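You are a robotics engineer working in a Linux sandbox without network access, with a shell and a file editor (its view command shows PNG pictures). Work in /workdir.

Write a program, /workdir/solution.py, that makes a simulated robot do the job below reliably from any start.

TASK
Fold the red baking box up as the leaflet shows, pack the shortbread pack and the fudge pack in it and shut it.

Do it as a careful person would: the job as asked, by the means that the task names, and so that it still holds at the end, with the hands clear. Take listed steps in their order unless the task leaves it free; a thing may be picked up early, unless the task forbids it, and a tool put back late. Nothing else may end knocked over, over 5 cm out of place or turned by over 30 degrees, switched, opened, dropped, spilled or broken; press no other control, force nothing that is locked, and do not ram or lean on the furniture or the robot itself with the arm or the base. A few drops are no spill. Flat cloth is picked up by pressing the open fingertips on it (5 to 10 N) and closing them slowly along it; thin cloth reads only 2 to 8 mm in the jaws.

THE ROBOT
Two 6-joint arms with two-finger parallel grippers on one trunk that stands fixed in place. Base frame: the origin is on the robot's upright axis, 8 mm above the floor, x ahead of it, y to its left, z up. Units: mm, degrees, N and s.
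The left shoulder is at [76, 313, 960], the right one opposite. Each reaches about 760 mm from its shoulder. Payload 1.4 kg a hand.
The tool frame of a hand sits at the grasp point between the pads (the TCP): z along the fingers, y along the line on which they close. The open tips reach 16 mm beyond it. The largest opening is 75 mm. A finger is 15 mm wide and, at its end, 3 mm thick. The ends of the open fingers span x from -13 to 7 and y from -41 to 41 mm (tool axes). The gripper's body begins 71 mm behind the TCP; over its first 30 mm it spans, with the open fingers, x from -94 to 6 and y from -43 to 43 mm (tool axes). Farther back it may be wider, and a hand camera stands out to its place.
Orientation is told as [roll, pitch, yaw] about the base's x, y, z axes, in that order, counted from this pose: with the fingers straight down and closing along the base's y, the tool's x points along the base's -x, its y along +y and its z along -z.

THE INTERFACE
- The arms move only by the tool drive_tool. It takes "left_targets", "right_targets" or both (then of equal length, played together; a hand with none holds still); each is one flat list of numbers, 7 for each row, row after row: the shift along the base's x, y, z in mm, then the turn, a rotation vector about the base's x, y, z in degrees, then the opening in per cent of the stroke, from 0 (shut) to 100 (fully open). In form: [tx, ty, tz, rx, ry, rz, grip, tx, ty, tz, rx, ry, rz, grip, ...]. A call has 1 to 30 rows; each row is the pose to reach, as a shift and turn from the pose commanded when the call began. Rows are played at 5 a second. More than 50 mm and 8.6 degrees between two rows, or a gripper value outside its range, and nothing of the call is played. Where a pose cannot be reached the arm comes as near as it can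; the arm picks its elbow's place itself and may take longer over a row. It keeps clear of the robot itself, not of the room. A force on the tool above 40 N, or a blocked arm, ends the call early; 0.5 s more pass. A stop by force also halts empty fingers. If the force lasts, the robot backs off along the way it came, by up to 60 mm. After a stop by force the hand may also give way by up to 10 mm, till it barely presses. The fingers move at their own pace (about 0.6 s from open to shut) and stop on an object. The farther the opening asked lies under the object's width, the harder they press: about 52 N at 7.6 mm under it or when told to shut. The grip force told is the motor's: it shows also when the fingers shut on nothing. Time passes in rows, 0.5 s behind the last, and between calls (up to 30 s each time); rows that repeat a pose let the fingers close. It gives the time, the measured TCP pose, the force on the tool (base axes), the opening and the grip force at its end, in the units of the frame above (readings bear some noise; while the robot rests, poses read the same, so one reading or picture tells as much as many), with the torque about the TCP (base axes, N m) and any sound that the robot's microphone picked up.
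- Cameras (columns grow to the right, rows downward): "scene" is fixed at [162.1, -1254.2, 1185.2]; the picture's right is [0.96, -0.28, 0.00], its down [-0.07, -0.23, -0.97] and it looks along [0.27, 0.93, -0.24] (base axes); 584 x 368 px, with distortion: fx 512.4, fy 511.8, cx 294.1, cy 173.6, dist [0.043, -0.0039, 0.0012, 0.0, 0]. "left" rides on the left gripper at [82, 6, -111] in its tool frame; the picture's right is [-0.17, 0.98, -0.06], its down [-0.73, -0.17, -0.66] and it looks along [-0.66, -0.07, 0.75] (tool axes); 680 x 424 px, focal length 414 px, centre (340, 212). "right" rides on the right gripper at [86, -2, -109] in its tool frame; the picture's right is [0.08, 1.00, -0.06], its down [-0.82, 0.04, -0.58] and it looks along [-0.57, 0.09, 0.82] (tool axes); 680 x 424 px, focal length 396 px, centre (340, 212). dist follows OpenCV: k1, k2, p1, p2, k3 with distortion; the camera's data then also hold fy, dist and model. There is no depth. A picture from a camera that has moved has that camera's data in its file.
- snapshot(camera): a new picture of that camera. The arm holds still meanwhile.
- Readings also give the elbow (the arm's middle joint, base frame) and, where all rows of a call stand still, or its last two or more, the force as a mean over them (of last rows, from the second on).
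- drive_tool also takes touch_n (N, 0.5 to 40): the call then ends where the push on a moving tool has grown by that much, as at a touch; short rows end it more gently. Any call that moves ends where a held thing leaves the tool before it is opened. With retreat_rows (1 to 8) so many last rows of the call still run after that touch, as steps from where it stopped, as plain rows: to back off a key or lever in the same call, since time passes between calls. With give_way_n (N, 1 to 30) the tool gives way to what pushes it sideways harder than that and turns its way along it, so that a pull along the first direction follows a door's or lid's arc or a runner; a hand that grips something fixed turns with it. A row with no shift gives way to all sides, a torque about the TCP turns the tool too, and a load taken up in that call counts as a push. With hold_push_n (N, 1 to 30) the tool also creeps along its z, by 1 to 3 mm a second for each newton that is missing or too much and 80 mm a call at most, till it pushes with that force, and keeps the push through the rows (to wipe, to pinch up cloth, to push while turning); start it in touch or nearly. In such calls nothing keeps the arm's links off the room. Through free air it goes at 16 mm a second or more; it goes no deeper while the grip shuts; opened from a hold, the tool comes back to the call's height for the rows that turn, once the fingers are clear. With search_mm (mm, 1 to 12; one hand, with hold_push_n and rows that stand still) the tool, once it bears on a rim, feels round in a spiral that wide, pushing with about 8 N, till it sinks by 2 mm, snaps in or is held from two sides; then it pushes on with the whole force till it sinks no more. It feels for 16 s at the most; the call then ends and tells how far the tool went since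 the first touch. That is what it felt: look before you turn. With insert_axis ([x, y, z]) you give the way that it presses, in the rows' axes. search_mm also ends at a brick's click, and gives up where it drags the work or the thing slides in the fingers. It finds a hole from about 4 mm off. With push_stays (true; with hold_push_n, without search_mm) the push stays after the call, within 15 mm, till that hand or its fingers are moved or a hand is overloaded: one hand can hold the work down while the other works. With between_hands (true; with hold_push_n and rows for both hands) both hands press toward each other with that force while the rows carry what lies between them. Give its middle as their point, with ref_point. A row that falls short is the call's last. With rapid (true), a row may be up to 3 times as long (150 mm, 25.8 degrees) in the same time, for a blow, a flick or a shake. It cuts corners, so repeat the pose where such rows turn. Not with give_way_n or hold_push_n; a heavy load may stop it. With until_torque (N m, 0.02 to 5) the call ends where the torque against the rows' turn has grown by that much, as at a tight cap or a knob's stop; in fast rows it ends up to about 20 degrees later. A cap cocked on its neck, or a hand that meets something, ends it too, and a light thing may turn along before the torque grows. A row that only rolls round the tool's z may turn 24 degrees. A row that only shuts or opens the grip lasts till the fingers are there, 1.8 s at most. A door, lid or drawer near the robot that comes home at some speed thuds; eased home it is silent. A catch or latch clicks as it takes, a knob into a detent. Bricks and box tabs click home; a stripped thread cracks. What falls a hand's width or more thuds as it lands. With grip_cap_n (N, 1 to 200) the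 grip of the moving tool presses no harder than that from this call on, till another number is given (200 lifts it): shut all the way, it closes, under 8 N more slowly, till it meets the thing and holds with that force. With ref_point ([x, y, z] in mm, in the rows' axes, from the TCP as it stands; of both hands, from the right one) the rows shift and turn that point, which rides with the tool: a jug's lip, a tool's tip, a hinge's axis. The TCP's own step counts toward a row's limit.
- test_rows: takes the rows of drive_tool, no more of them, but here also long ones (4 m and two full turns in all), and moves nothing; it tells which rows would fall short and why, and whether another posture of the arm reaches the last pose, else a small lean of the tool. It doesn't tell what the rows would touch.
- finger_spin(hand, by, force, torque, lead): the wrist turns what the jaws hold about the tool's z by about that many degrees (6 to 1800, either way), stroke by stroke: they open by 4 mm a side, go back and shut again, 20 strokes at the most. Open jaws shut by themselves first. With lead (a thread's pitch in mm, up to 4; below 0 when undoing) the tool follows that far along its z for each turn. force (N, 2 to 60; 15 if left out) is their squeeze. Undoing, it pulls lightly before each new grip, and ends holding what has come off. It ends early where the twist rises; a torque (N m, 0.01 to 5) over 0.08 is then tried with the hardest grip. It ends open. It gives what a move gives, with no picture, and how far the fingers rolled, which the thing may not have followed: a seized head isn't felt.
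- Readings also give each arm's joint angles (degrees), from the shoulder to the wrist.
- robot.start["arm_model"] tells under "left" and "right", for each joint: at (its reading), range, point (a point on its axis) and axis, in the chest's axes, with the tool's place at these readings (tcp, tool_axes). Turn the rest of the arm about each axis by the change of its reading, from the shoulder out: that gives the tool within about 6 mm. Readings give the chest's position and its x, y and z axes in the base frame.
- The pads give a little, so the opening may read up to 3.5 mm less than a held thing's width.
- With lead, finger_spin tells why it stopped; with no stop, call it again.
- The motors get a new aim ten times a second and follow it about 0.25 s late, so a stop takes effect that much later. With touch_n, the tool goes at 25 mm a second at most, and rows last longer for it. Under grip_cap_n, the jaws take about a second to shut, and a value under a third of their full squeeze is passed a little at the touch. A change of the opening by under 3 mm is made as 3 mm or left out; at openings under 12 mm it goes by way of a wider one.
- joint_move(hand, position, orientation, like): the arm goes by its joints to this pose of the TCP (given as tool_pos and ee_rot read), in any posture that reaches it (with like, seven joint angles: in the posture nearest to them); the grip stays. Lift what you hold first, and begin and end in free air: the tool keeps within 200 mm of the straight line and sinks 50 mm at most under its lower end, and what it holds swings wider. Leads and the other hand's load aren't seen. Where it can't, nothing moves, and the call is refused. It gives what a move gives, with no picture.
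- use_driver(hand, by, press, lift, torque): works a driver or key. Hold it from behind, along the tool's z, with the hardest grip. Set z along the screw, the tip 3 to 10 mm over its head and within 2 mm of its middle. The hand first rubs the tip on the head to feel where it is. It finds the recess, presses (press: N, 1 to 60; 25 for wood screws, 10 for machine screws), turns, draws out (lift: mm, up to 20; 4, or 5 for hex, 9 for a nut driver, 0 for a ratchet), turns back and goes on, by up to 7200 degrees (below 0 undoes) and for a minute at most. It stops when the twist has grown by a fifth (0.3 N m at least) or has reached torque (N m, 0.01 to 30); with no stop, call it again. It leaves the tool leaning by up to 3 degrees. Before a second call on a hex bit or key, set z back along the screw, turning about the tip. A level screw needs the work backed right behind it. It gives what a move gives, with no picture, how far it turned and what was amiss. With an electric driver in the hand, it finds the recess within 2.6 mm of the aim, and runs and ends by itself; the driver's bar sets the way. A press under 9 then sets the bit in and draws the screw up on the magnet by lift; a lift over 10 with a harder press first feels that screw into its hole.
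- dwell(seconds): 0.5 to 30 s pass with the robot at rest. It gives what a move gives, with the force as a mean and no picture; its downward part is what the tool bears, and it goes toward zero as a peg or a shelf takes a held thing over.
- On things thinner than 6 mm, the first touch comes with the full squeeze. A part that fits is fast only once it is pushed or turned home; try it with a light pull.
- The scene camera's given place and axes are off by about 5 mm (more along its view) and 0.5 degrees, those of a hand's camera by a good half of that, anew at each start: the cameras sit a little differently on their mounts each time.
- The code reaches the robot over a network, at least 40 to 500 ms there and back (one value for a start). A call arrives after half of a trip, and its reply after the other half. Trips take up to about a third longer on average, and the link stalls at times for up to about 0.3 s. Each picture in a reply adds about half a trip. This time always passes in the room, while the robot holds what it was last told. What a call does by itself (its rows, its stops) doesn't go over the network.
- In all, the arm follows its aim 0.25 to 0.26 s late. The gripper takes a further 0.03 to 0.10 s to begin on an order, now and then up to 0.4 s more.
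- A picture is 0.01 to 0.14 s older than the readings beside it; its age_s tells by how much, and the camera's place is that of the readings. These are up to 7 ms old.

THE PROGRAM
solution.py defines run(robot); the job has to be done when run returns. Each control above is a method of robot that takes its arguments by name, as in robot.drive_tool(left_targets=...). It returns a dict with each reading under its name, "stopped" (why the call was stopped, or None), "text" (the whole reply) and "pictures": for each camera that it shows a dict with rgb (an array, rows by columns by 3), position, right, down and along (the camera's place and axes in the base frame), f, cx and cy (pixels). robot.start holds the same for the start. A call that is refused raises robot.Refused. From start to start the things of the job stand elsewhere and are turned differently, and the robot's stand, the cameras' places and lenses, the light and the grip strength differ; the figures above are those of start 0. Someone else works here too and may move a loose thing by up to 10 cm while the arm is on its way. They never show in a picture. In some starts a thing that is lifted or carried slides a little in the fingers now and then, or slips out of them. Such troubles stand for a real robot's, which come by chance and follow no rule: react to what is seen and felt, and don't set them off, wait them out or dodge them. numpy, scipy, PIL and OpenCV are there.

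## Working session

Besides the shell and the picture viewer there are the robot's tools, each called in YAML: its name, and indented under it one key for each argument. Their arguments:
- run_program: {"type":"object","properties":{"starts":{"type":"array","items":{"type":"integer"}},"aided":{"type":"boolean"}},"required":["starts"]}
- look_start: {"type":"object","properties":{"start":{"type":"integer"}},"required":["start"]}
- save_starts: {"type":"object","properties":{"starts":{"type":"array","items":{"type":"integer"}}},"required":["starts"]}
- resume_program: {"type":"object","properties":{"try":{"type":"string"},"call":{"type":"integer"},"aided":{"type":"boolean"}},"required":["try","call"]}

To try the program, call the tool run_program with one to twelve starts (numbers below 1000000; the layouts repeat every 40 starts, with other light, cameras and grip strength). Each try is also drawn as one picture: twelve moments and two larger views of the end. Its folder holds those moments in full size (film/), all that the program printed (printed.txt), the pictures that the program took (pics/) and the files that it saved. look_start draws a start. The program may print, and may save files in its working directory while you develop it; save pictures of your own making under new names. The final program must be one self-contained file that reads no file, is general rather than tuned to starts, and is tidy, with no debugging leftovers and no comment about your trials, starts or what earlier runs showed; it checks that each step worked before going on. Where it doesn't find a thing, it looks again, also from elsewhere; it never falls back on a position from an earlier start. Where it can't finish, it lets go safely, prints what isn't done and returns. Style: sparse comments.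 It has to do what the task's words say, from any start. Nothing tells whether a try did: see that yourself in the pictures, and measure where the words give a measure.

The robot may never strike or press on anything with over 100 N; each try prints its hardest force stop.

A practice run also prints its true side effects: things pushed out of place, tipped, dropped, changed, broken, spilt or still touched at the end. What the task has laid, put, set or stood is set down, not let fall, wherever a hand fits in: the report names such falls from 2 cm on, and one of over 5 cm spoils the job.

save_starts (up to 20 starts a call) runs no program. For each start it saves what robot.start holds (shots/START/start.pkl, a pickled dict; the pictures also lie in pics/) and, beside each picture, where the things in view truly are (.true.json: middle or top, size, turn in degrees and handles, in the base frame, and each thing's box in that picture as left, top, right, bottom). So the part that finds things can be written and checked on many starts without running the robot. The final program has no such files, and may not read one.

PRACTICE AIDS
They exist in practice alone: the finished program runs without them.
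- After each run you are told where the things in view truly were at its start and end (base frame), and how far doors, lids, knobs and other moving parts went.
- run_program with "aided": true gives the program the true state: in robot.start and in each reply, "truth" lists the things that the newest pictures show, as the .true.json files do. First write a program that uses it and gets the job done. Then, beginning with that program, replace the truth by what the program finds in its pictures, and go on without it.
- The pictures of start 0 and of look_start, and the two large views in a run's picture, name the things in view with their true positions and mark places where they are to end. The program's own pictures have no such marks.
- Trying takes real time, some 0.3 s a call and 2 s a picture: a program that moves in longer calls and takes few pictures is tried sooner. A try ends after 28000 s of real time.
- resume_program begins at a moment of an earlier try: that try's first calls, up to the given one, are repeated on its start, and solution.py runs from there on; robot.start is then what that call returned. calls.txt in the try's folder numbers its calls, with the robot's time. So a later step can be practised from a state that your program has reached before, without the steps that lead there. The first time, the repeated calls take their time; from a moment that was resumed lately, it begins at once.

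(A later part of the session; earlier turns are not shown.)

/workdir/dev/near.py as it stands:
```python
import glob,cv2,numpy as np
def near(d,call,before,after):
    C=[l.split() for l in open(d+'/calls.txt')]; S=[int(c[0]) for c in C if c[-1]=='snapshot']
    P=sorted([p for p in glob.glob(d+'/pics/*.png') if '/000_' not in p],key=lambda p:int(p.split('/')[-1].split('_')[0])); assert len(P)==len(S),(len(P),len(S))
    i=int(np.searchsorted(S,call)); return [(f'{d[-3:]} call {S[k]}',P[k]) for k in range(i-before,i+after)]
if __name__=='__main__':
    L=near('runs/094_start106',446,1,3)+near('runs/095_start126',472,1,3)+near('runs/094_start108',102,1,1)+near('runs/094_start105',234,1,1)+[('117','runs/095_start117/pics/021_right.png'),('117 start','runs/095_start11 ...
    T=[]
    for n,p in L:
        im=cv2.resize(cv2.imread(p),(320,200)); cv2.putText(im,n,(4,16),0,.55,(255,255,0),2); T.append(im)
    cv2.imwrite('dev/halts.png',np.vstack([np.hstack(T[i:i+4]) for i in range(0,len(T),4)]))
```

View /workdir/dev/packed_098_0.png

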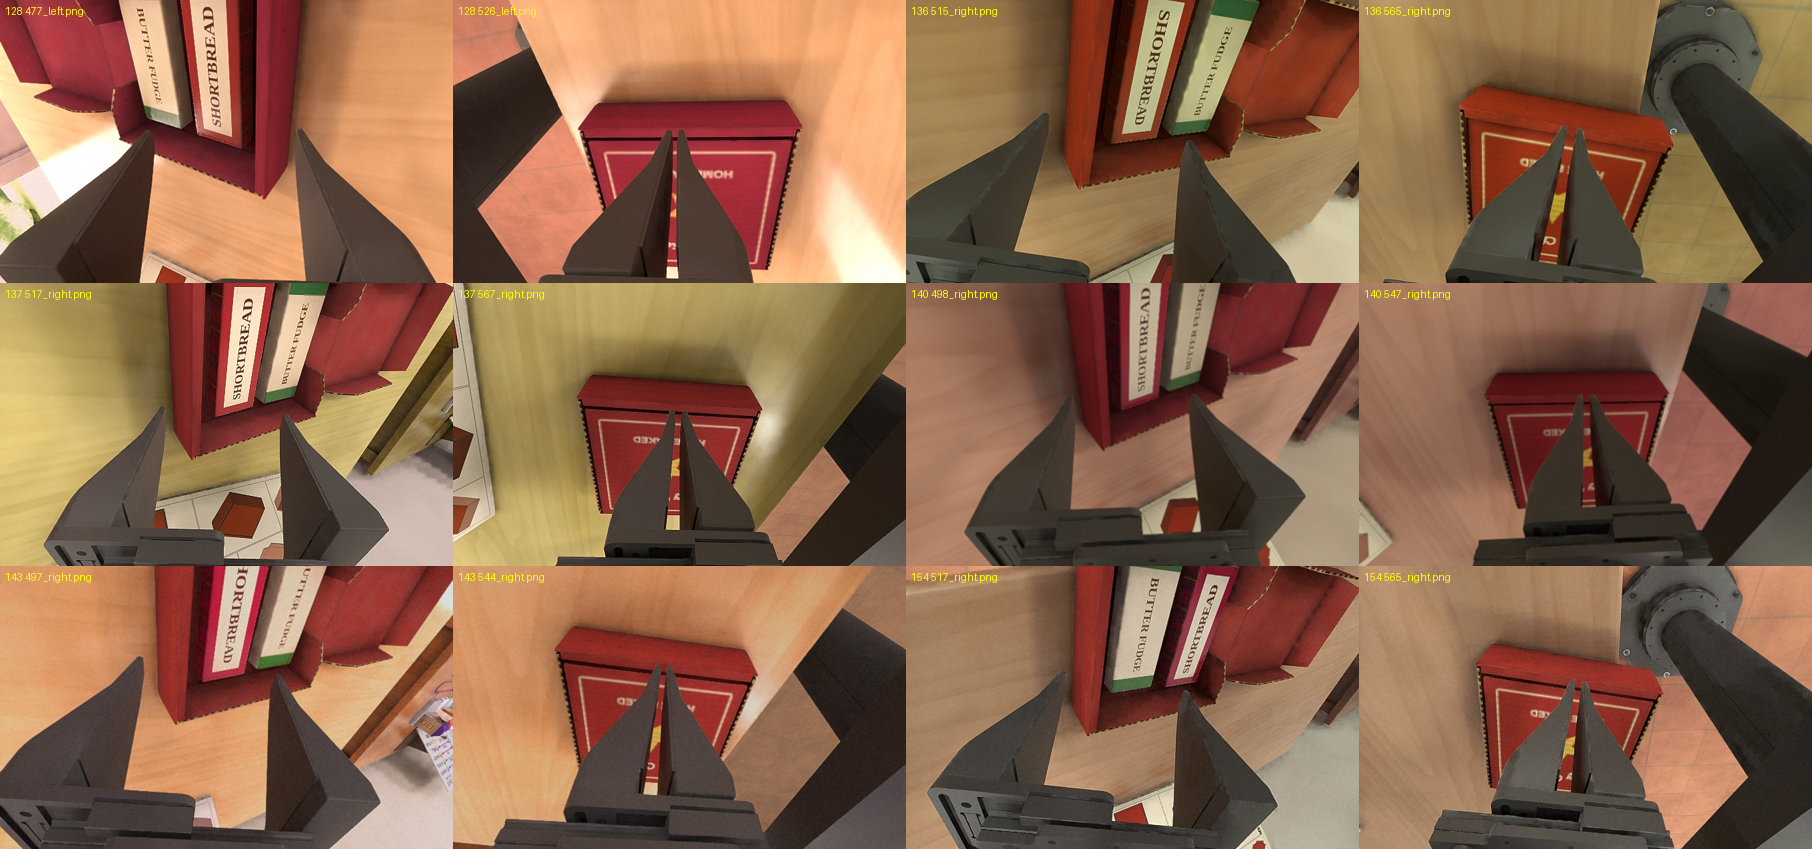

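View /workdir/dev/packed_098_1.png

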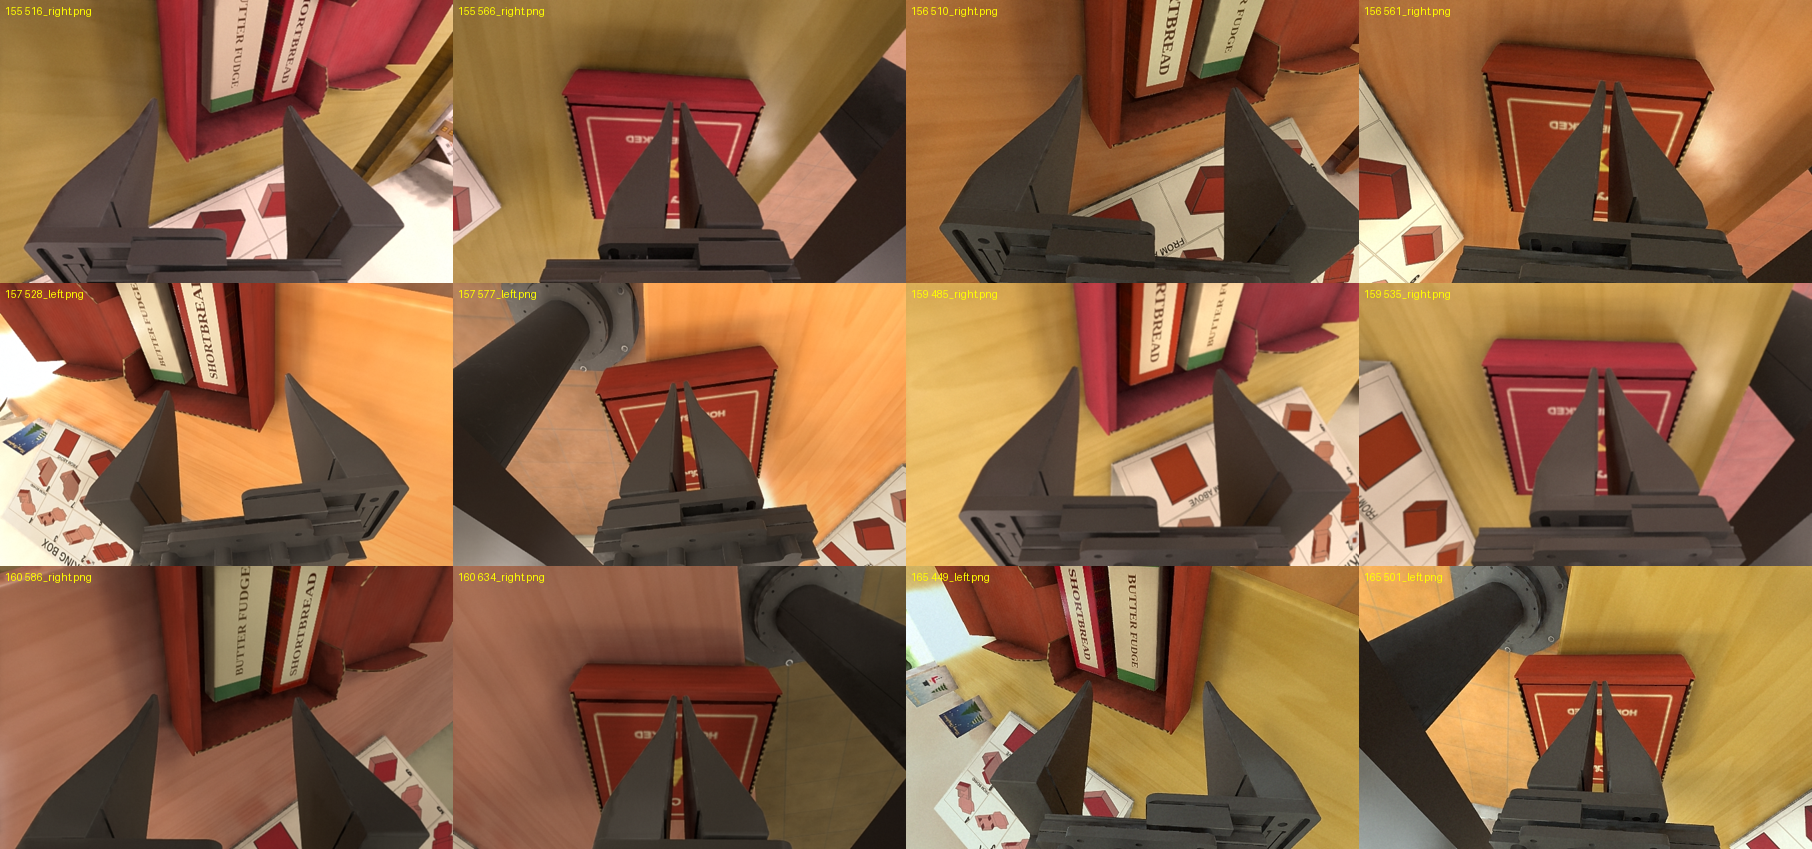

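```bash
cd /workdir && grep -n -B32 -A14 "joint_move" solution.py | head -150
```

```text
675-            self.arms[hand].cap = options.get('grip_cap_n', self.arms[hand].cap)
676-        done, count = 1, len(rows[hand])
677-        while done < count:
678-            begin = {hand: forward(hand, self.arms[hand].order) for hand in orders}
679-            targets, turned, first = {hand + '_targets': [] for hand in orders}, 0, done
680-            while done < min(count, first + 30) and turned < 80:
681-                for hand, (p0, R0, _, _) in begin.items():
682-                    arm = self.arms[hand]
683-                    arm.order, arm.grip = rows[hand][done]
684-                    p, R, _, _ = forward(hand, arm.order)
685-                    turn = rotvec(R @ R0.T)
686-                    turned = max(turned, np.linalg.norm(turn))
687-                    targets[hand + '_targets'] += map(float, (*(p - p0), *turn, np.clip(100 * arm.grip / STROKE, 0, 100)))
688-                done += 1
689-            reply = self.heard(self.robot.drive_tool(**targets, **options))
690-            if reply['stopped'] or any('out of reach' in key for key in reply):
691-                waiting = {hand: arm.aim for hand, arm in self.arms.items() if hand not in orders and arm.aim}
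692-                for hand in HANDS if reply['stopped'] else orders:
693-                    self.arms[hand].halt()
694-                if 'left the tool' not in str(reply['stopped']):
695-                    raise Blocked(reply['stopped'] or 'a pose is out of reach')
696-                for hand, aim in waiting.items():
697-                    self.move(hand, aim)
698-                return False
699-        return True
700-
701-    def realign(self, hand):
702-        """After a halt the commanded pose is known only roughly; an absolute move in free air sets it anew."""
703-        arm = self.arms[hand]
704-        arm.order, arm.halted = np.clip(arm.q, LOW + 2, HIGH - 2), False
705-        p, R, _, _ = forward(hand, arm.order)
706-        try:
707:            self.heard(self.robot.joint_move(hand=hand, position=p.tolist(), orientation=to_rpy(R).tolist(), like=arm.posture))
708-        except self.robot.Refused:
709-            arm.halt()
710-
711-    def heard(self, reply):
712-        for arm in self.arms.values():
713-            arm.read(reply)
714-        self.clicks += str(reply.get('heard')).count('click')
715-        return reply
716-
717-    def move(self, hand, *aims, step=12., **options):
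718-        """Straight lines through the aims, step mm a row."""
719-        arm = self.arms[hand]
720-        path = [arm.aim or arm.now().but(width=arm.grip)]
721-        if options.get('grip_cap_n') == UNCAPPED:
```

```bash
cd /workdir && python3 - <<'E'
import sys; sys.path.insert(0,'dev')
from near import near
import cv2, numpy as np
L=near('runs/098_start143',403,2,6)+near('runs/098_start157',65,2,2)
T=[]
for n,p in L:
    im=cv2.resize(cv2.imread(p),(453,283)); cv2.putText(im,n+' '+p.split('_')[-1][:-4],(4,18),0,.6,(255,255,0),2); T.append(im)
cv2.imwrite('dev/halts_098.png',np.vstack([np.hstack(T[i:i+4]) for i in range(0,len(T),4)]))
E
sed -n 388,445p runs/098_start143/calls.txt | tr '\n' ';'; echo; echo; sed -n 40,85p runs/098_start157/calls.txt | tr '\n' ';'
```

```text
388 709.5 s drive_tool;389 709.7 s snapshot;390 714.8 s drive_tool;391 716.1 s drive_tool;392 718.8 s drive_tool;393 722.9 s drive_tool;394 727.9 s drive_tool;395 731.2 s drive_tool;396 731.4 s snapshot;397 733.1 s drive_tool;398 734.4 s drive_tool;399 735.9 s drive_tool;400 737.8 s drive_tool;401 740.2 s drive_tool;402 741.1 s drive_tool;403 742.0 s joint_move;404 743.3 s drive_tool;405 743.5 s snapshot;406 745.2 s drive_tool;407 746.5 s drive_tool;408 748.0 s drive_tool;409 749.9 s drive_tool;410 751.6 s drive_tool;411 755.0 s drive_tool;412 757.3 s drive_tool;413 757.5 s snapshot;414 758.9 s drive_tool;415 760.2 s drive_tool;416 761.5 s drive_tool;417 763.0 s drive_tool;418 764.0 s drive_tool;419 765.8 s drive_tool;420 767.5 s drive_tool;421 767.6 s snapshot;422 771.5 s drive_tool;423 772.5 s joint_move;424 775.5 s drive_tool;425 775.7 s snapshot;426 777.7 s drive_tool;427 779.0 s drive_tool;428 779.9 s drive_tool;429 781.4 s drive_tool;430 783.4 s drive_tool;431 785.1 s drive_tool;432 791.0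 s drive_tool;433 791.2 s snapshot;434 792.6 s drive_tool;435 793.5 s drive_tool;436 794.4 s drive_tool;437 795.7 s drive_tool;438 797.0 s drive_tool;439 798.5 s drive_tool;440 799.5 s drive_tool;441 801.2 s drive_tool;442 803.0 s drive_tool;443 803.1 s snapshot;444 807.1 s drive_tool;445 810.2 s drive_tool;

40 82.0 s drive_tool;41 84.0 s drive_tool;42 85.9 s drive_tool;43 86.2 s snapshot;44 86.7 s snapshot;45 89.9 s drive_tool;46 92.8 s drive_tool;47 93.0 s snapshot;48 98.0 s drive_tool;49 99.4 s drive_tool;50 105.7 s drive_tool;51 108.3 s drive_tool;52 112.6 s drive_tool;53 114.2 s drive_tool;54 114.4 s snapshot;55 116.9 s drive_tool;56 117.2 s snapshot;57 121.2 s drive_tool;58 123.4 s drive_tool;59 124.7 s drive_tool;60 125.8 s drive_tool;61 127.3 s drive_tool;62 129.3 s drive_tool;63 132.6 s drive_tool;64 133.2 s drive_tool;65 134.2 s joint_move;66 136.2 s drive_tool;67 137.2 s joint_move;68 141.2 s drive_tool;69 142.7 s drive_tool;70 143.0 s snapshot;71 143.4 s snapshot;72 143.7 s snapshot;73 147.1 s drive_tool;74 151.3 s drive_tool;75 151.6 s snapshot;76 155.2 s drive_tool;77 157.0 s drive_tool;78 158.3 s drive_tool;79 159.9 s drive_tool;80 161.8 s drive_tool;81 163.3 s drive_tool;82 167.1 s drive_tool;83 169.4 s drive_tool;84 170.4 s drive_tool;85 171.8 s drive_tool;
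```

View /workdir/dev/halts_098.png

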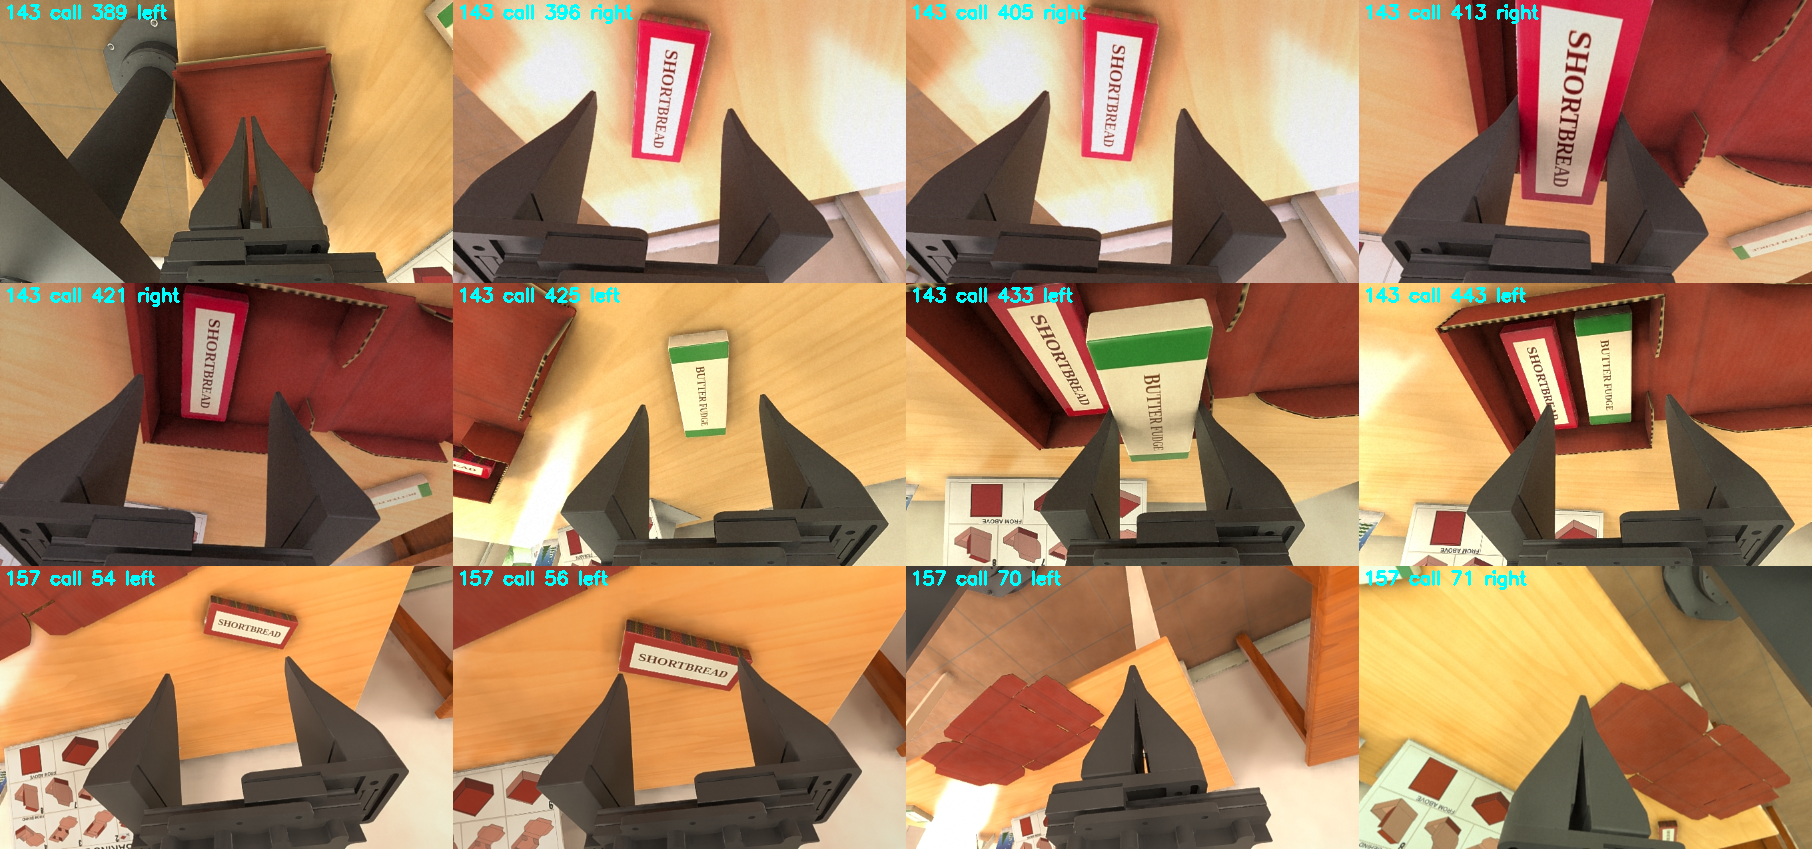

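```bash
cd /workdir && grep -n "^def \|^class \|    def " solution.py | sed -n 60,200p; tail -60 solution.py
```

```text
436:    def unsettle(self, shift, turn, creases=0.):
440:    def true_pose(self, hand, q, load=0.):
450:    def joints_for(self, hand, tip, R):
459:    def camera(self, view):
468:    def moved(self, hand, q):
478:    def touch(self, hand, q, load, point, height):
489:    def edge_equations(self, view, reach, guess=None):
505:    def fit(self, view, guess=None):
517:    def match(self, views, reach, turns, inertia=0.):
529:    def follow(self, view):
544:    def gauge(self, view, name, angles):
550:        def score(folds):
566:class Unfinished(Exception):
570:class Blocked(Unfinished):
574:class Aim:
577:    def __init__(self, point, R, width, finger=0, force=(0, 0, 0), tighter=0.):
582:    def but(self, shift=(0, 0, 0), **changes):
586:    def toward(self, other, f):
587:        def mix(a, b):
593:class Arm:
594:    def __init__(self, hand, tracker, readings):
601:    def halt(self):
607:    def read(self, readings):
614:    def load(self):
618:    def now(self, finger=0):
622:    def levers(self, q, aim):
626:    def force(self, finger=0):
631:    def give(self, q, aim):
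635:    def orders(self, aims):
646:class Rig:
649:    def __init__(self, robot):
655:    def view(self, name, pic=None):
664:    def play(self, orders, **options):
701:    def realign(self, hand):
711:    def heard(self, reply):
717:    def move(self, hand, *aims, step=12., **options):
730:    def close_on(self, hand, aim, cap):
736:    def settle(self, hand, tolerance=1., tries=3, limit=4.):
750:    def feel(self, hand, finger, height):
755:    def travel(self, aims, step=32.):
782:def hand_balls(hand, aim):
789:def gap_to_block(balls, middle, R, half):
794:def gap_to_trunk(balls):
798:def gap_to_points(balls, points):
812:def find_blank(tracker, views):
827:class Pack:
830:    def __init__(self, place, yaw, pitch=0., roll=0.):
835:    def gap_to(self, points):
838:    def grasp(self, way, lean, roll, shift):
844:def pack_pattern(face, ground, yaw, step):
848:    def within(length, width):
856:def match_pack(face, ground, view, cam, middle, reach, step, yaws):
875:def find_pack(kind, ground, view, cam, middle, reach):
886:def fit_fallen_pack(face, sights, middle):
891:    def misfit(pose):
900:    def refined(pose):
911:class Table:
914:    def __init__(self, tracker, views):
922:    def take_in(self, tracker, view, patch):
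932:    def find_edge(self):
947:    def place(self, points):
951:    def looks_bare(self, points):
958:def tool(blade, lean=0.):
964:class Plane:
967:    def __init__(self, tracker, origin, ahead, blade, lean=0.):
972:    def __call__(self, ahead, up, roll=0., width=0., finger=1, push=0., press=0., aside=0., nudge=0., tighter=0.):
977:    def place(self, point):
981:    def fingertip(self, arm, finger=1):
989:class Worker(Rig):
990:    def __init__(self, robot):
995:    def level(self):
998:    def angle(self, crease):
1001:    def plane(self, x, y, ahead, lean=0.):
1004:    def room(self, hand, aim):
1009:    def first_within_reach(self, hand, aims):
1012:    def withdraw(self, hand, height=80.):
1023:    def go(self, hand, aim):
1027:    def rest(self, *hands):
1034:    def look_round(self, first=0):
1042:    def look(self, hand, *creases):
1059:    def approach(self, hand, aim, *creases):
1072:    def seek_box(self, hand, *creases):
1078:    def inspect(self, hand, y, *creases):
1083:    def hold(self, hand, at, up=HALF_CARD, roll=0., width=0., press=24.):
1112:def gap_to_area(points, box, *areas):
1117:def nearer_hand(point):
1121:def box_path(box, goal, n):
1126:class Packer(Worker):
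1127:    def __init__(self, robot):
1131:    def view(self, name, pic=None):
1138:    def release(self, hand):
1149:    def let_go(self):
1159:    def insist(self, attempt, tries, failure):
1170:    def survey(self):
1196:    def spot(self, kind, views, middle=(480, 0), reach=(320, 800)):
1207:    def locate(self, kind):
1212:    def obstacles(self, kind):
1215:    def best_grasp(self, pack, obstacles, hands=HANDS, limit=np.inf):
1232:    def reaching(self, hand, point, force=(0, 0, 0)):
1238:    def draw_near(self, pack):
1253:    def pry(self, pack, obstacles):
1265:    def home_in(self, hand, kind):
1280:    def examine(self, hand, kind, place):
1301:    def pick(self, kind):
1335:    def holds_pack(self, hand):
1339:    def carry(self, hand, aim, height):
1346:    def set_down(self, hand, aim):
1355:    def parking_place(self, kind, hand, way, lean, shift):
1373:    def clear_away(self, kind, sliding):
1375:        def attempt(_):
1392:    def slide(self, path, spots):
1416:    def sliding_plan(self):
1421:        def within_reach(hand, rows, path):
1442:    def in_place(self, shift, turn):
1446:    def arrange(self):
1448:        def attempt(k):
1471:    def pack_in(self, kind, y):
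1473:        def berth():
1476:        def lay(hand, form):
1486:        def attempt(_):
1510:def panel_length(name):
1515:class Folder(Packer):
1516:    def across(self, hand, name):
1523:    def lifted(self, name):
1527:    def pinch(self, hand, name, attempt, rolls=(33, 30, 27, 24)):
1550:        def rolled(roll):
1565:    def bend(self, hand, name, top, moment, press):
1572:        def on(angle, force):
1600:    def fold_up(self, hand, name, enough, bends, lookout, hold):
1604:        def attempt(k):
1622:    def hold_base(self, hand, press=24.):
1628:    def hold_back(self):
1631:    def hold_in_place(self, *hold):
1640:    def fold_sides(self):
1644:    def turn_ear(self, hand, name):
1649:        def at(x, y, z, width, roll=0, finger=1, push=0., nudge=0.):
1661:    def turn_ears(self, end):
1665:        def attempt(k):
1674:    def fold_ears(self):
1678:    def raise_front(self, hand, at):
1680:        def under(angle, radius):
        for name, angle in (('back', 88), ('lid', 90), ('flap', 89)):
            self.tracker.expect(name, angle, 3)

    def shut(self):
        hand, at, rim = self.lid_hand, self.plane(0, 91.6, -Y, 8), self.plane(0, -88, Y)

        def swing(k):
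            self.hold(self.front_hand, rim, 51, 30, 0, 10)
            if self.angle('back') < (3.5 if k else 20):
                self.nudge_ears(hand)
                self.lift_lid(hand, 66, 20)
            self.approach(hand, at(-280, 140, 42, STROKE), 'back')
            if self.angle('back') < 3.5:
                return False
            self.swing_lid(hand, at)
            self.move(self.front_hand, rim(0, 51, 30), rim(-50, 71, 30))
            return True

        def attempt(_):
            self.rest(hand)
            if self.angle('back') + self.angle('lid') < 145:
                self.insist(swing, 5, 'the lid cannot be lifted')
            else:
                self.go(self.front_hand, at(232, 130, -20, 74))
                self.go(hand, self.on_lid(at, 30, 120, 40))
                self.move(hand, self.on_lid(at, 50, 110, 40, 100))
            self.tuck()
            return self.looks_shut()
        self.insist(attempt, 5, 'the lid does not stay shut')

    def looks_shut(self):
        self.inspect(self.front_hand, -125, 'lid')
        if any(self.spot(kind, [self.last_view], self.tracker.box.origin, 70) for kind in PACKS):
            self.tracker.expect('back', 48, 8)
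            self.tracker.expect('lid', 35, 12)
        return self.angle('back') + self.angle('lid') > 170

    def pack(self):
        self.rest(*HANDS)
        self.tracker.unsettle(3, 1.5)
        self.tracker.expect('back', 1, 2)
        for kind, y in zip(sorted(PACKS, key=lambda kind: self.locate(kind).place[1] * self.away[0]), (-29, 39)):
            self.pack_in(kind, y)


def run(robot):
    job = Folder(robot)
    steps = [('find the things', job.survey), ('make room', job.arrange), ('raise the side walls', job.fold_sides),
             ('turn the ears in', job.fold_ears), ('lock the front wall', job.fold_front), ('raise the back wall', job.fold_back),
             ('fold the wings and the flap', job.fold_wings), ('pack the box', job.pack), ('shut the lid', job.shut)]
    try:
        while steps:
            steps[0][1]()
            steps.pop(0)
    except (Unfinished, robot.Refused) as reason:
        print(f'Stopped: {reason}. Not done: {", ".join(name for name, _ in steps)}.')
    try:
        job.let_go()
    except (Unfinished, robot.Refused) as reason:
        print(f'Stopped: {reason}. Not done: take the hands clear.')
```

```bash
cd /workdir && grep -n "realign\|except Blocked\|halted" solution.py; ls runs/098_start157/film; sed -n 1,40p runs/098_start157/calls.txt | tr '\n' ';'; echo; sed -n 1,80p runs/097_start117/calls.txt | tr '\n' ';'
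```

```text
599:        self.aim, self.halted, self.cap = None, False, UNCAPPED
605:        self.lead, self.extra, self.aim, self.halted = np.zeros(6), np.zeros(6), None, True
701:    def realign(self, hand):
704:        arm.order, arm.halted = np.clip(arm.q, LOW + 2, HIGH - 2), False
1020:        if arm.halted:
1021:            self.realign(hand)
1165:            except Blocked:
1532:        if arm.halted or np.linalg.norm(at.fingertip(arm, -1) - [foot, floor + 10, 0]) > 20:
1557:        if 'wing' in name and self.angle(name) > 22 and arm.width + foot * cos(top) < length * cos(60) and not arm.halted:
1563:        return self.lifted(name) and not arm.halted
00_0s.png
01_56s.png
02_93s.png
03_121s.png
04_169s.png
05_241s.png
06_335s.png
07_473s.png
08_655s.png
09_768s.png
10_901s.png
11_1009s.png
1 7.0 s drive_tool;2 8.3 s drive_tool;3 8.6 s snapshot;4 8.9 s snapshot;5 11.9 s drive_tool;6 12.2 s snapshot;7 12.6 s snapshot;8 16.0 s drive_tool;9 16.2 s snapshot;10 16.6 s snapshot;11 21.9 s drive_tool;12 23.0 s drive_tool;13 23.3 s snapshot;14 23.6 s snapshot;15 38.7 s drive_tool;16 40.5 s drive_tool;17 40.7 s snapshot;18 41.4 s snapshot;19 43.5 s drive_tool;20 45.9 s drive_tool;21 47.6 s drive_tool;22 49.6 s drive_tool;23 56.4 s drive_tool;24 58.6 s drive_tool;25 59.6 s drive_tool;26 61.4 s drive_tool;27 63.4 s drive_tool;28 65.3 s drive_tool;29 65.5 s snapshot;30 66.1 s snapshot;31 68.3 s drive_tool;32 68.6 s snapshot;33 69.1 s snapshot;34 71.2 s drive_tool;35 73.2 s drive_tool;36 74.9 s drive_tool;37 76.9 s drive_tool;38 79.3 s drive_tool;39 80.2 s drive_tool;40 82.0 s drive_tool;
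1 6.7 s drive_tool;2 7.9 s drive_tool;3 8.1 s snapshot;4 8.5 s snapshot;5 11.4 s drive_tool;6 11.7 s snapshot;7 12.1 s snapshot;8 15.5 s drive_tool;9 15.8 s snapshot;10 16.2 s snapshot;11 21.4 s drive_tool;12 22.6 s drive_tool;13 22.9 s snapshot;14 23.3 s snapshot;15 37.0 s drive_tool;16 38.8 s drive_tool;17 39.0 s snapshot;18 39.6 s snapshot;19 41.7 s drive_tool;20 44.0 s drive_tool;21 45.8 s drive_tool;22 47.8 s drive_tool;23 54.6 s drive_tool;24 56.5 s drive_tool;25 57.5 s drive_tool;26 59.3 s drive_tool;27 61.2 s drive_tool;28 63.2 s drive_tool;29 63.4 s snapshot;30 64.0 s snapshot;31 66.2 s drive_tool;32 66.5 s snapshot;33 67.1 s snapshot;34 69.2 s drive_tool;35 71.2 s drive_tool;36 73.0 s drive_tool;37 75.0 s drive_tool;38 77.1 s drive_tool;39 78.9 s drive_tool;40 80.9 s drive_tool;41 82.8 s drive_tool;42 83.1 s snapshot;43 83.6 s snapshot;44 87.0 s drive_tool;45 89.9 s drive_tool;46 90.1 s snapshot;47 95.2 s drive_tool;48 96.5 s drive_tool;49 102.9 s drive_tool;50 105.4 s drive_tool;51 109.9 s drive_tool;52 111.5 s drive_tool;53 111.7 s snapshot;54 114.2 s drive_tool;55 114.4 s snapshot;56 117.9 s drive_tool;57 119.3 s drive_tool;58 120.8 s drive_tool;59 122.9 s drive_tool;60 124.3 s drive_tool;61 127.7 s drive_tool;62 128.7 s drive_tool;63 130.0 s drive_tool;64 131.6 s drive_tool;65 132.7 s drive_tool;66 134.5 s drive_tool;67 134.7 s snapshot;68 136.5 s drive_tool;69 139.8 s drive_tool;70 143.4 s drive_tool;71 143.7 s snapshot;72 146.2 s drive_tool;73 147.9 s drive_tool;74 149.3 s drive_tool;75 154.3 s drive_tool;76 155.6 s drive_tool;77 155.9 s snapshot;78 158.2 s drive_tool;79 158.5 s snapshot;80 160.1 s drive_tool;
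```

```bash
cd /workdir && sed -n 1005,1034p solution.py; sed -n 1136,1170p solution.py; sed -n 1230,1392p solution.py; sed -n 85,150p runs/098_start157/calls.txt | tr '\n' ';'
python3 - <<'E'
import sys; sys.path.insert(0,'dev')
from near import near
import cv2, numpy as np
L=[('film 121 s','runs/098_start157/film/03_121s.png'),('film 169 s','runs/098_start157/film/04_169s.png')]+near('runs/098_start157',65,1,9)
T=[]
for n,p in L:
    im=cv2.resize(cv2.imread(p),(453,283)); cv2.putText(im,n+' '+p.split('_')[-1][:-4],(4,18),0,.6,(255,255,0),2); T.append(im)
cv2.imwrite('dev/halts_157.png',np.vstack([np.hstack(T[i:i+4]) for i in range(0,len(T),4)]))
E
```

```text
        """Above 0 where the hand reaches this aim with ease and keeps off the trunk."""
        margin = self.tracker.joints_for(hand, aim.tip, aim.R)[1] - 5
        return min(margin, gap_to_trunk(hand_balls(hand, aim)) - 22) if margin > 0 else margin

    def first_within_reach(self, hand, aims):
        return next((aim for aim in aims if self.room(hand, aim) > 0), aims[0])

    def withdraw(self, hand, height=80.):
        """Lets up, and lifts the hand straight off."""
        arm = self.arms[hand]
        arm.extra = np.zeros(6)
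        slack = (arm.aim or arm.now()).but(force=np.zeros(3))
        rise = self.level + height - slack.point[2]
        if rise > 12:
            self.move(hand, slack, slack.but(shift=10 * Z), slack.but(shift=rise * Z), step=25)
        if arm.halted:
            self.realign(hand)

    def go(self, hand, aim):
        self.withdraw(hand)
        self.travel({hand: aim})

    def rest(self, *hands):
        for hand in sorted(hands, key=lambda hand: -self.arms[hand].p[2]):
            aim = Aim([350, 420 * SIDE[hand], self.level + 200], DOWN, STROKE)
            if np.linalg.norm(aim.tip - self.arms[hand].now().tip) > 20:
                self.withdraw(hand, 100)
                self.travel({hand: aim})

    def look_round(self, first=0):
        return view

    def release(self, hand):
        """Sets down a pack or frees a panel that is still held."""
        arm = self.arms[hand]
        now = arm.now()
        if self.holds_pack(hand):
            self.set_down(hand, now.but(shift=(self.level + 6 - now.point[2]) * Z))
        elif arm.cap != UNCAPPED or arm.squeeze > 3 and arm.width > 1.5:
            arm.extra = np.zeros(6)
            self.move(hand, *[now.but(tighter=arm.width - arm.grip)] * 3)
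            self.move(hand, now.but(width=min(STROKE, arm.width + 40)), grip_cap_n=UNCAPPED)

    def let_go(self):
        """Takes both hands clear; where one is in the other's way, that one goes first."""
        for k in range(6):
            with suppress(Blocked):
                for hand in sorted(HANDS, key=lambda hand: self.arms[hand].p[2], reverse=k % 2 == 0):
                    self.release(hand)
                    self.rest(hand)
                return
        raise Unfinished('the hands are stuck')

    def insist(self, attempt, tries, failure):
        """Repeats an attempt, which is told its number, till it reports success."""
        for k in range(tries):
            try:
                if attempt(k):
                    return
            except Blocked:
                self.tracker.unsettle(8, 3, 10)
                self.let_go()
        raise Unfinished(failure)

    def survey(self):
        return None

    def reaching(self, hand, point, force=(0, 0, 0)):
        """An aim for the shut fingers that leans as far as the distance demands."""
        out = (point - shoulder(hand)) * [1, 1, 0]
        lean = np.clip((np.linalg.norm(out) - 420) / 4.6, 0, 38 if point[2] < self.level + 16 else 48)
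        return Aim(point, tool(unit(out), lean), 0, force=force)

    def draw_near(self, pack):
        """Draws in a pack that no grasp reaches: the shut fingers hook over its far edge, or else press on its top."""
        hand = nearer_hand(pack.place)
        across = np.cross(Z, unit((pack.place - shoulder(hand)) * [1, 1, 0]))
        way = unit((shoulder(hand) + [360, 120 * SIDE[hand], 0] - pack.place) * [1, 1, 0])
        rim = 1 / max(abs(way @ spin(2, pack.yaw)) / PACK_HALF)
        top = sorted(pack.place + .7 * (pack.points - pack.place), key=lambda point: np.linalg.norm(point - pack.place + rim * way))
        for point in (pack.place - (rim + 22) * way, pack.place - (rim + 10) * way, *top):
            aim = Aim(point, rot(-52 * across) @ tool(SIDE[hand] * across), 0)
            if self.room(hand, aim.but(shift=-12 * Z)) > 0:
                self.go(hand, aim.but(shift=70 * Z))
                self.move(hand, aim, aim.but(force=-3.5 * Z), aim.but(shift=80 * way, force=way - 3.5 * Z), step=6)
                return
        raise Unfinished('a pack lies out of reach')

    def pry(self, pack, obstacles):
        """Parts a pack from what hems it in: one finger draws it off by its top while the other pushes the wall away."""
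        hand, box = nearer_hand(pack.place), self.tracker.box
        toward = unit((min(obstacles - pack.place, key=np.linalg.norm) @ box.R) * [1, 1, 0])
        blade = max((np.cross(toward, s * Z) for s in (1, -1)), key=lambda blade: box.R @ blade @ (pack.place - shoulder(hand)))
        middle = (pack.place - box.origin) @ box.R
        at, top = Plane(self.tracker, middle, toward, blade, 10), middle[2]
        self.go(hand, at(0, 90, 12))
        self.move(hand, at(0, top + 10, 12))
        self.move(hand, at(0, top, 12), at(0, top, 12, press=5), at(-8, top, 12, 54, -1, -1, 5), at(-8, top + 5, 12, 44, -1), step=4)
        self.tracker.unsettle(10, 3)

    def home_in(self, hand, kind):
        """Follows a lying pack till it is seen from near its grasp."""
        for _ in range(4):
            pack = self.packs[kind]
            axes = [tool(unit((pack.place - shoulder(hand)) * [1, 1, 0]), lean) for lean in (12, 22)]
            if plan := self.best_grasp(pack, self.obstacles(kind), [hand]):
                way, lean, _, _ = plan[1]
                axes.insert(0, pack.grasp(way, min(lean, 12), 0, 0).R)
            aims = [Aim(pack.place + far * R @ [.6, 0, -1], R, STROKE) for R in axes for far in range(60, 300, 20)]
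            self.go(hand, self.first_within_reach(hand, [aim for aim in aims if aim.point[2] > self.level + 76]))
            self.look(hand)
            if not self.spot(kind, [self.last_view], pack.place, 130) or np.linalg.norm(self.packs[kind].place - pack.place) < 10:
                break
        return kind in self.packs

    def examine(self, hand, kind, place):
        """Looks from three sides for a pack that may have fallen against the box or on its face."""
        middle = np.array([*place[:2], self.level])
        out = unit((middle - shoulder(hand)) * [1, 1, 0])
        self.packs.pop(kind, None)
        self.tracker.unsettle(6, 3)
        for turns in ((-70, 70, 0), (-90, 90, 40)):
            sights = []
            for blade in (spin(2, turn) @ out for turn in turns):
                aims = [Aim(middle - 45 * blade - back * out + 150 * Z, tool(blade), STROKE) for back in range(0, 300, 20)]
                self.go(hand, self.first_within_reach(hand, aims))
                self.look(hand)
                sights.append((self.last_view, self.tracker.camera(self.last_view)[0]))
            for face in (kind, UNDERSIDES[kind]):
                likeness, pack = fit_fallen_pack(face, sights, middle)
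                raised = pack.place[2] - self.level - 20
                if likeness > .7 and pack.up[2] > .6 and -10 < raised < 60:
                    self.packs[kind] = pack if raised > 6 else Pack(pack.place - raised * Z, pack.yaw)
                    return True
        return False

    def pick(self, kind):
        """Grips a pack where it is seen to lie; gives the hand and the way, lean and shift with which it holds it, or None."""
        pack = self.locate(kind)
        plan = self.best_grasp(pack, self.obstacles(kind))
        hand = plan[0] if plan else nearer_hand(pack.place)
        self.rest(OTHER[hand])
        if not (pack.gap_to(self.tracker.box.walls()) > NEAR and self.home_in(hand, kind) or self.examine(hand, kind, pack.place)):
            return None
        pack, obstacles = self.packs[kind], self.obstacles(kind)
        plan, hemmed = self.best_grasp(pack, obstacles, [hand]), pack.gap_to(obstacles) < NEAR
        if not plan:
            if not self.best_grasp(pack, obstacles[:0] if hemmed else obstacles):
                self.draw_near(pack)
            elif not self.best_grasp(pack, obstacles):
                self.pry(pack, obstacles)
            return None
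        way, lean, _, shift = plan[1]
        arm, aim = self.arms[hand], pack.grasp(*plan[1]).but(width=NARROW if hemmed else STROKE)
        self.travel({hand: aim.but(shift=(70 if hemmed else 55) * pack.up)})
        self.move(hand, aim.but(shift=26 * pack.up))
        self.settle(hand, 2.5, 1 + hemmed)
        if not hemmed or (arm.now().point - aim.point) @ pack.up < 32:
            self.move(hand, aim, step=7)
        if (arm.now().point - aim.point) @ pack.up < 11:
            self.close_on(hand, aim.but(width=52, tighter=30), PACK_GRIP)
        if self.holds_pack(hand):
            self.withdraw(hand, 110 * hemmed)
            return hand, way, np.clip(lean + way * pack.pitch, -18, 35), shift
        arm.extra = np.zeros(6)
        self.move(hand, arm.now().but(width=aim.width), aim.but(shift=50 * pack.up), grip_cap_n=UNCAPPED)
        if hemmed and pack.up[2] > .98:
            self.pry(pack, obstacles)
        return None

    def holds_pack(self, hand):
        arm = self.arms[hand]
        return arm.cap == PACK_GRIP and 42 < arm.width < 60 and arm.squeeze > 3

    def carry(self, hand, aim, height):
        """Takes the held pack to that height above the aim; False if it is lost on the way."""
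        self.withdraw(hand, height + 4)
        if self.holds_pack(hand):
            self.travel({hand: aim.but(shift=height * Z, width=52, tighter=30, force=Z)}, 24)
        return self.holds_pack(hand)

    def set_down(self, hand, aim):
        """False if the pack slips out on the way down."""
        gently = all(self.holds_pack(hand) and self.move(hand, aim.but(shift=height * Z, width=52, tighter=30), step=step)
                     for height, step in ((30, 10), (10, 7), (-3, 4)))
        loose = self.arms[hand].now().but(width=62)
        self.move(hand, loose, loose, grip_cap_n=UNCAPPED)
        self.withdraw(hand)
        return gently

    def parking_place(self, kind, hand, way, lean, shift):
        """The best free spot for a held pack, and the hand's aim there."""
        table, path = self.table, box_path(self.tracker.box, self.goal, 7)
        obstacles, spots = self.obstacles(kind), []
        for place in level_grid([440, 420 * SIDE[hand], self.level + 20], (220, 220), 20).reshape(-1, 3):
            for turn in (0, 45, -45, 90, -90):
                pack = Pack(place, turn + 90 - 90 * way)
                behind, along = table.place(pack.points).T
                if behind.min() > 8 and behind.max() < 380:
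                    detour = 1000 * (gap_to_area(pack.points, self.goal, *WORK_AREAS) < 12) + 2 * max(abs(along.mean()) - 420, 0)
                    spots.append((detour + abs(np.linalg.norm((place - shoulder(hand))[:2]) - 380) + abs(place[1]) + abs(turn), pack))
        for _, pack in sorted(spots, key=lambda spot: spot[0]):
            aim = pack.grasp(way, lean, 0, shift)
            if (pack.gap_to(obstacles) > 30 and all(gap_to_area(pack.points, box, BLANK_AREA) > 25 for box in path)
                    and (abs(table.place(pack.place)[1]) < 425 or table.looks_bare(pack.points)) and self.room(hand, aim) > 0):
                return pack, aim
        raise Unfinished(f'there is no room for the {kind} pack')

    def clear_away(self, kind, sliding):
        """Sets a pack aside if it lies where the blank is to slide, where the hands are to work or where they could not get it later."""
        def attempt(_):
            pack = self.locate(kind)
            if sliding:
                gaps = [pack.gap_to(box.outlines()) for box in box_path(self.tracker.box, self.goal, 9)]
                free = min(gaps) >= np.clip(gaps[0] - 3, 6, 18)
            else:
                free = (gap_to_area(pack.points, self.goal, *WORK_AREAS) > 0
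                        and self.best_grasp(pack, self.goal.folded(READY_TO_PACK).walls(), limit=4))
            if not free and (held := self.pick(kind)):
                hand, (pack, aim) = held[0], self.parking_place(kind, *held)
                del self.packs[kind]
                if self.carry(hand, aim, 32 if self.angle('left side') + self.angle('right side') < 45 else 64):
                    self.set_down(hand, aim)
                    self.spot(kind, [self.view(hand)], pack.place, 60)
            return free
        self.insist(attempt, 8, f'the {kind} pack cannot be set aside')

    def slide(self, path, spots):
85 171.8 s drive_tool;86 173.3 s drive_tool;87 174.5 s drive_tool;88 176.2 s drive_tool;89 176.5 s snapshot;90 178.2 s drive_tool;91 180.5 s drive_tool;92 184.1 s drive_tool;93 184.3 s snapshot;94 186.8 s drive_tool;95 188.6 s drive_tool;96 189.9 s drive_tool;97 193.1 s drive_tool;98 194.2 s drive_tool;99 194.5 s snapshot;100 197.0 s drive_tool;101 197.2 s snapshot;102 198.8 s drive_tool;103 199.7 s drive_tool;104 201.7 s drive_tool;105 202.6 s drive_tool;106 205.3 s drive_tool;107 208.1 s drive_tool;108 209.2 s drive_tool;109 212.1 s drive_tool;110 213.0 s drive_tool;111 214.8 s drive_tool;112 216.1 s drive_tool;113 217.1 s drive_tool;114 218.0 s drive_tool;115 219.0 s drive_tool;116 220.1 s drive_tool;117 221.1 s drive_tool;118 222.7 s drive_tool;119 224.2 s drive_tool;120 227.2 s drive_tool;121 229.1 s drive_tool;122 229.4 s snapshot;123 232.0 s drive_tool;124 232.2 s snapshot;125 234.1 s drive_tool;126 235.9 s drive_tool;127 237.2 s drive_tool;128 238.2 s drive_tool;129 239.1 s drive_tool;130 240.3 s drive_tool;131 241.2 s drive_tool;132 243.0 s drive_tool;133 244.5 s drive_tool;134 247.7 s drive_tool;135 249.9 s drive_tool;136 250.1 s snapshot;137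 253.2 s drive_tool;138 253.4 s snapshot;139 255.7 s drive_tool;140 255.9 s snapshot;141 257.5 s drive_tool;142 258.4 s drive_tool;143 260.4 s drive_tool;144 261.3 s drive_tool;145 264.5 s drive_tool;146 268.1 s drive_tool;147 269.0 s drive_tool;148 269.3 s snapshot;149 270.8 s drive_tool;150 272.8 s drive_tool;
```

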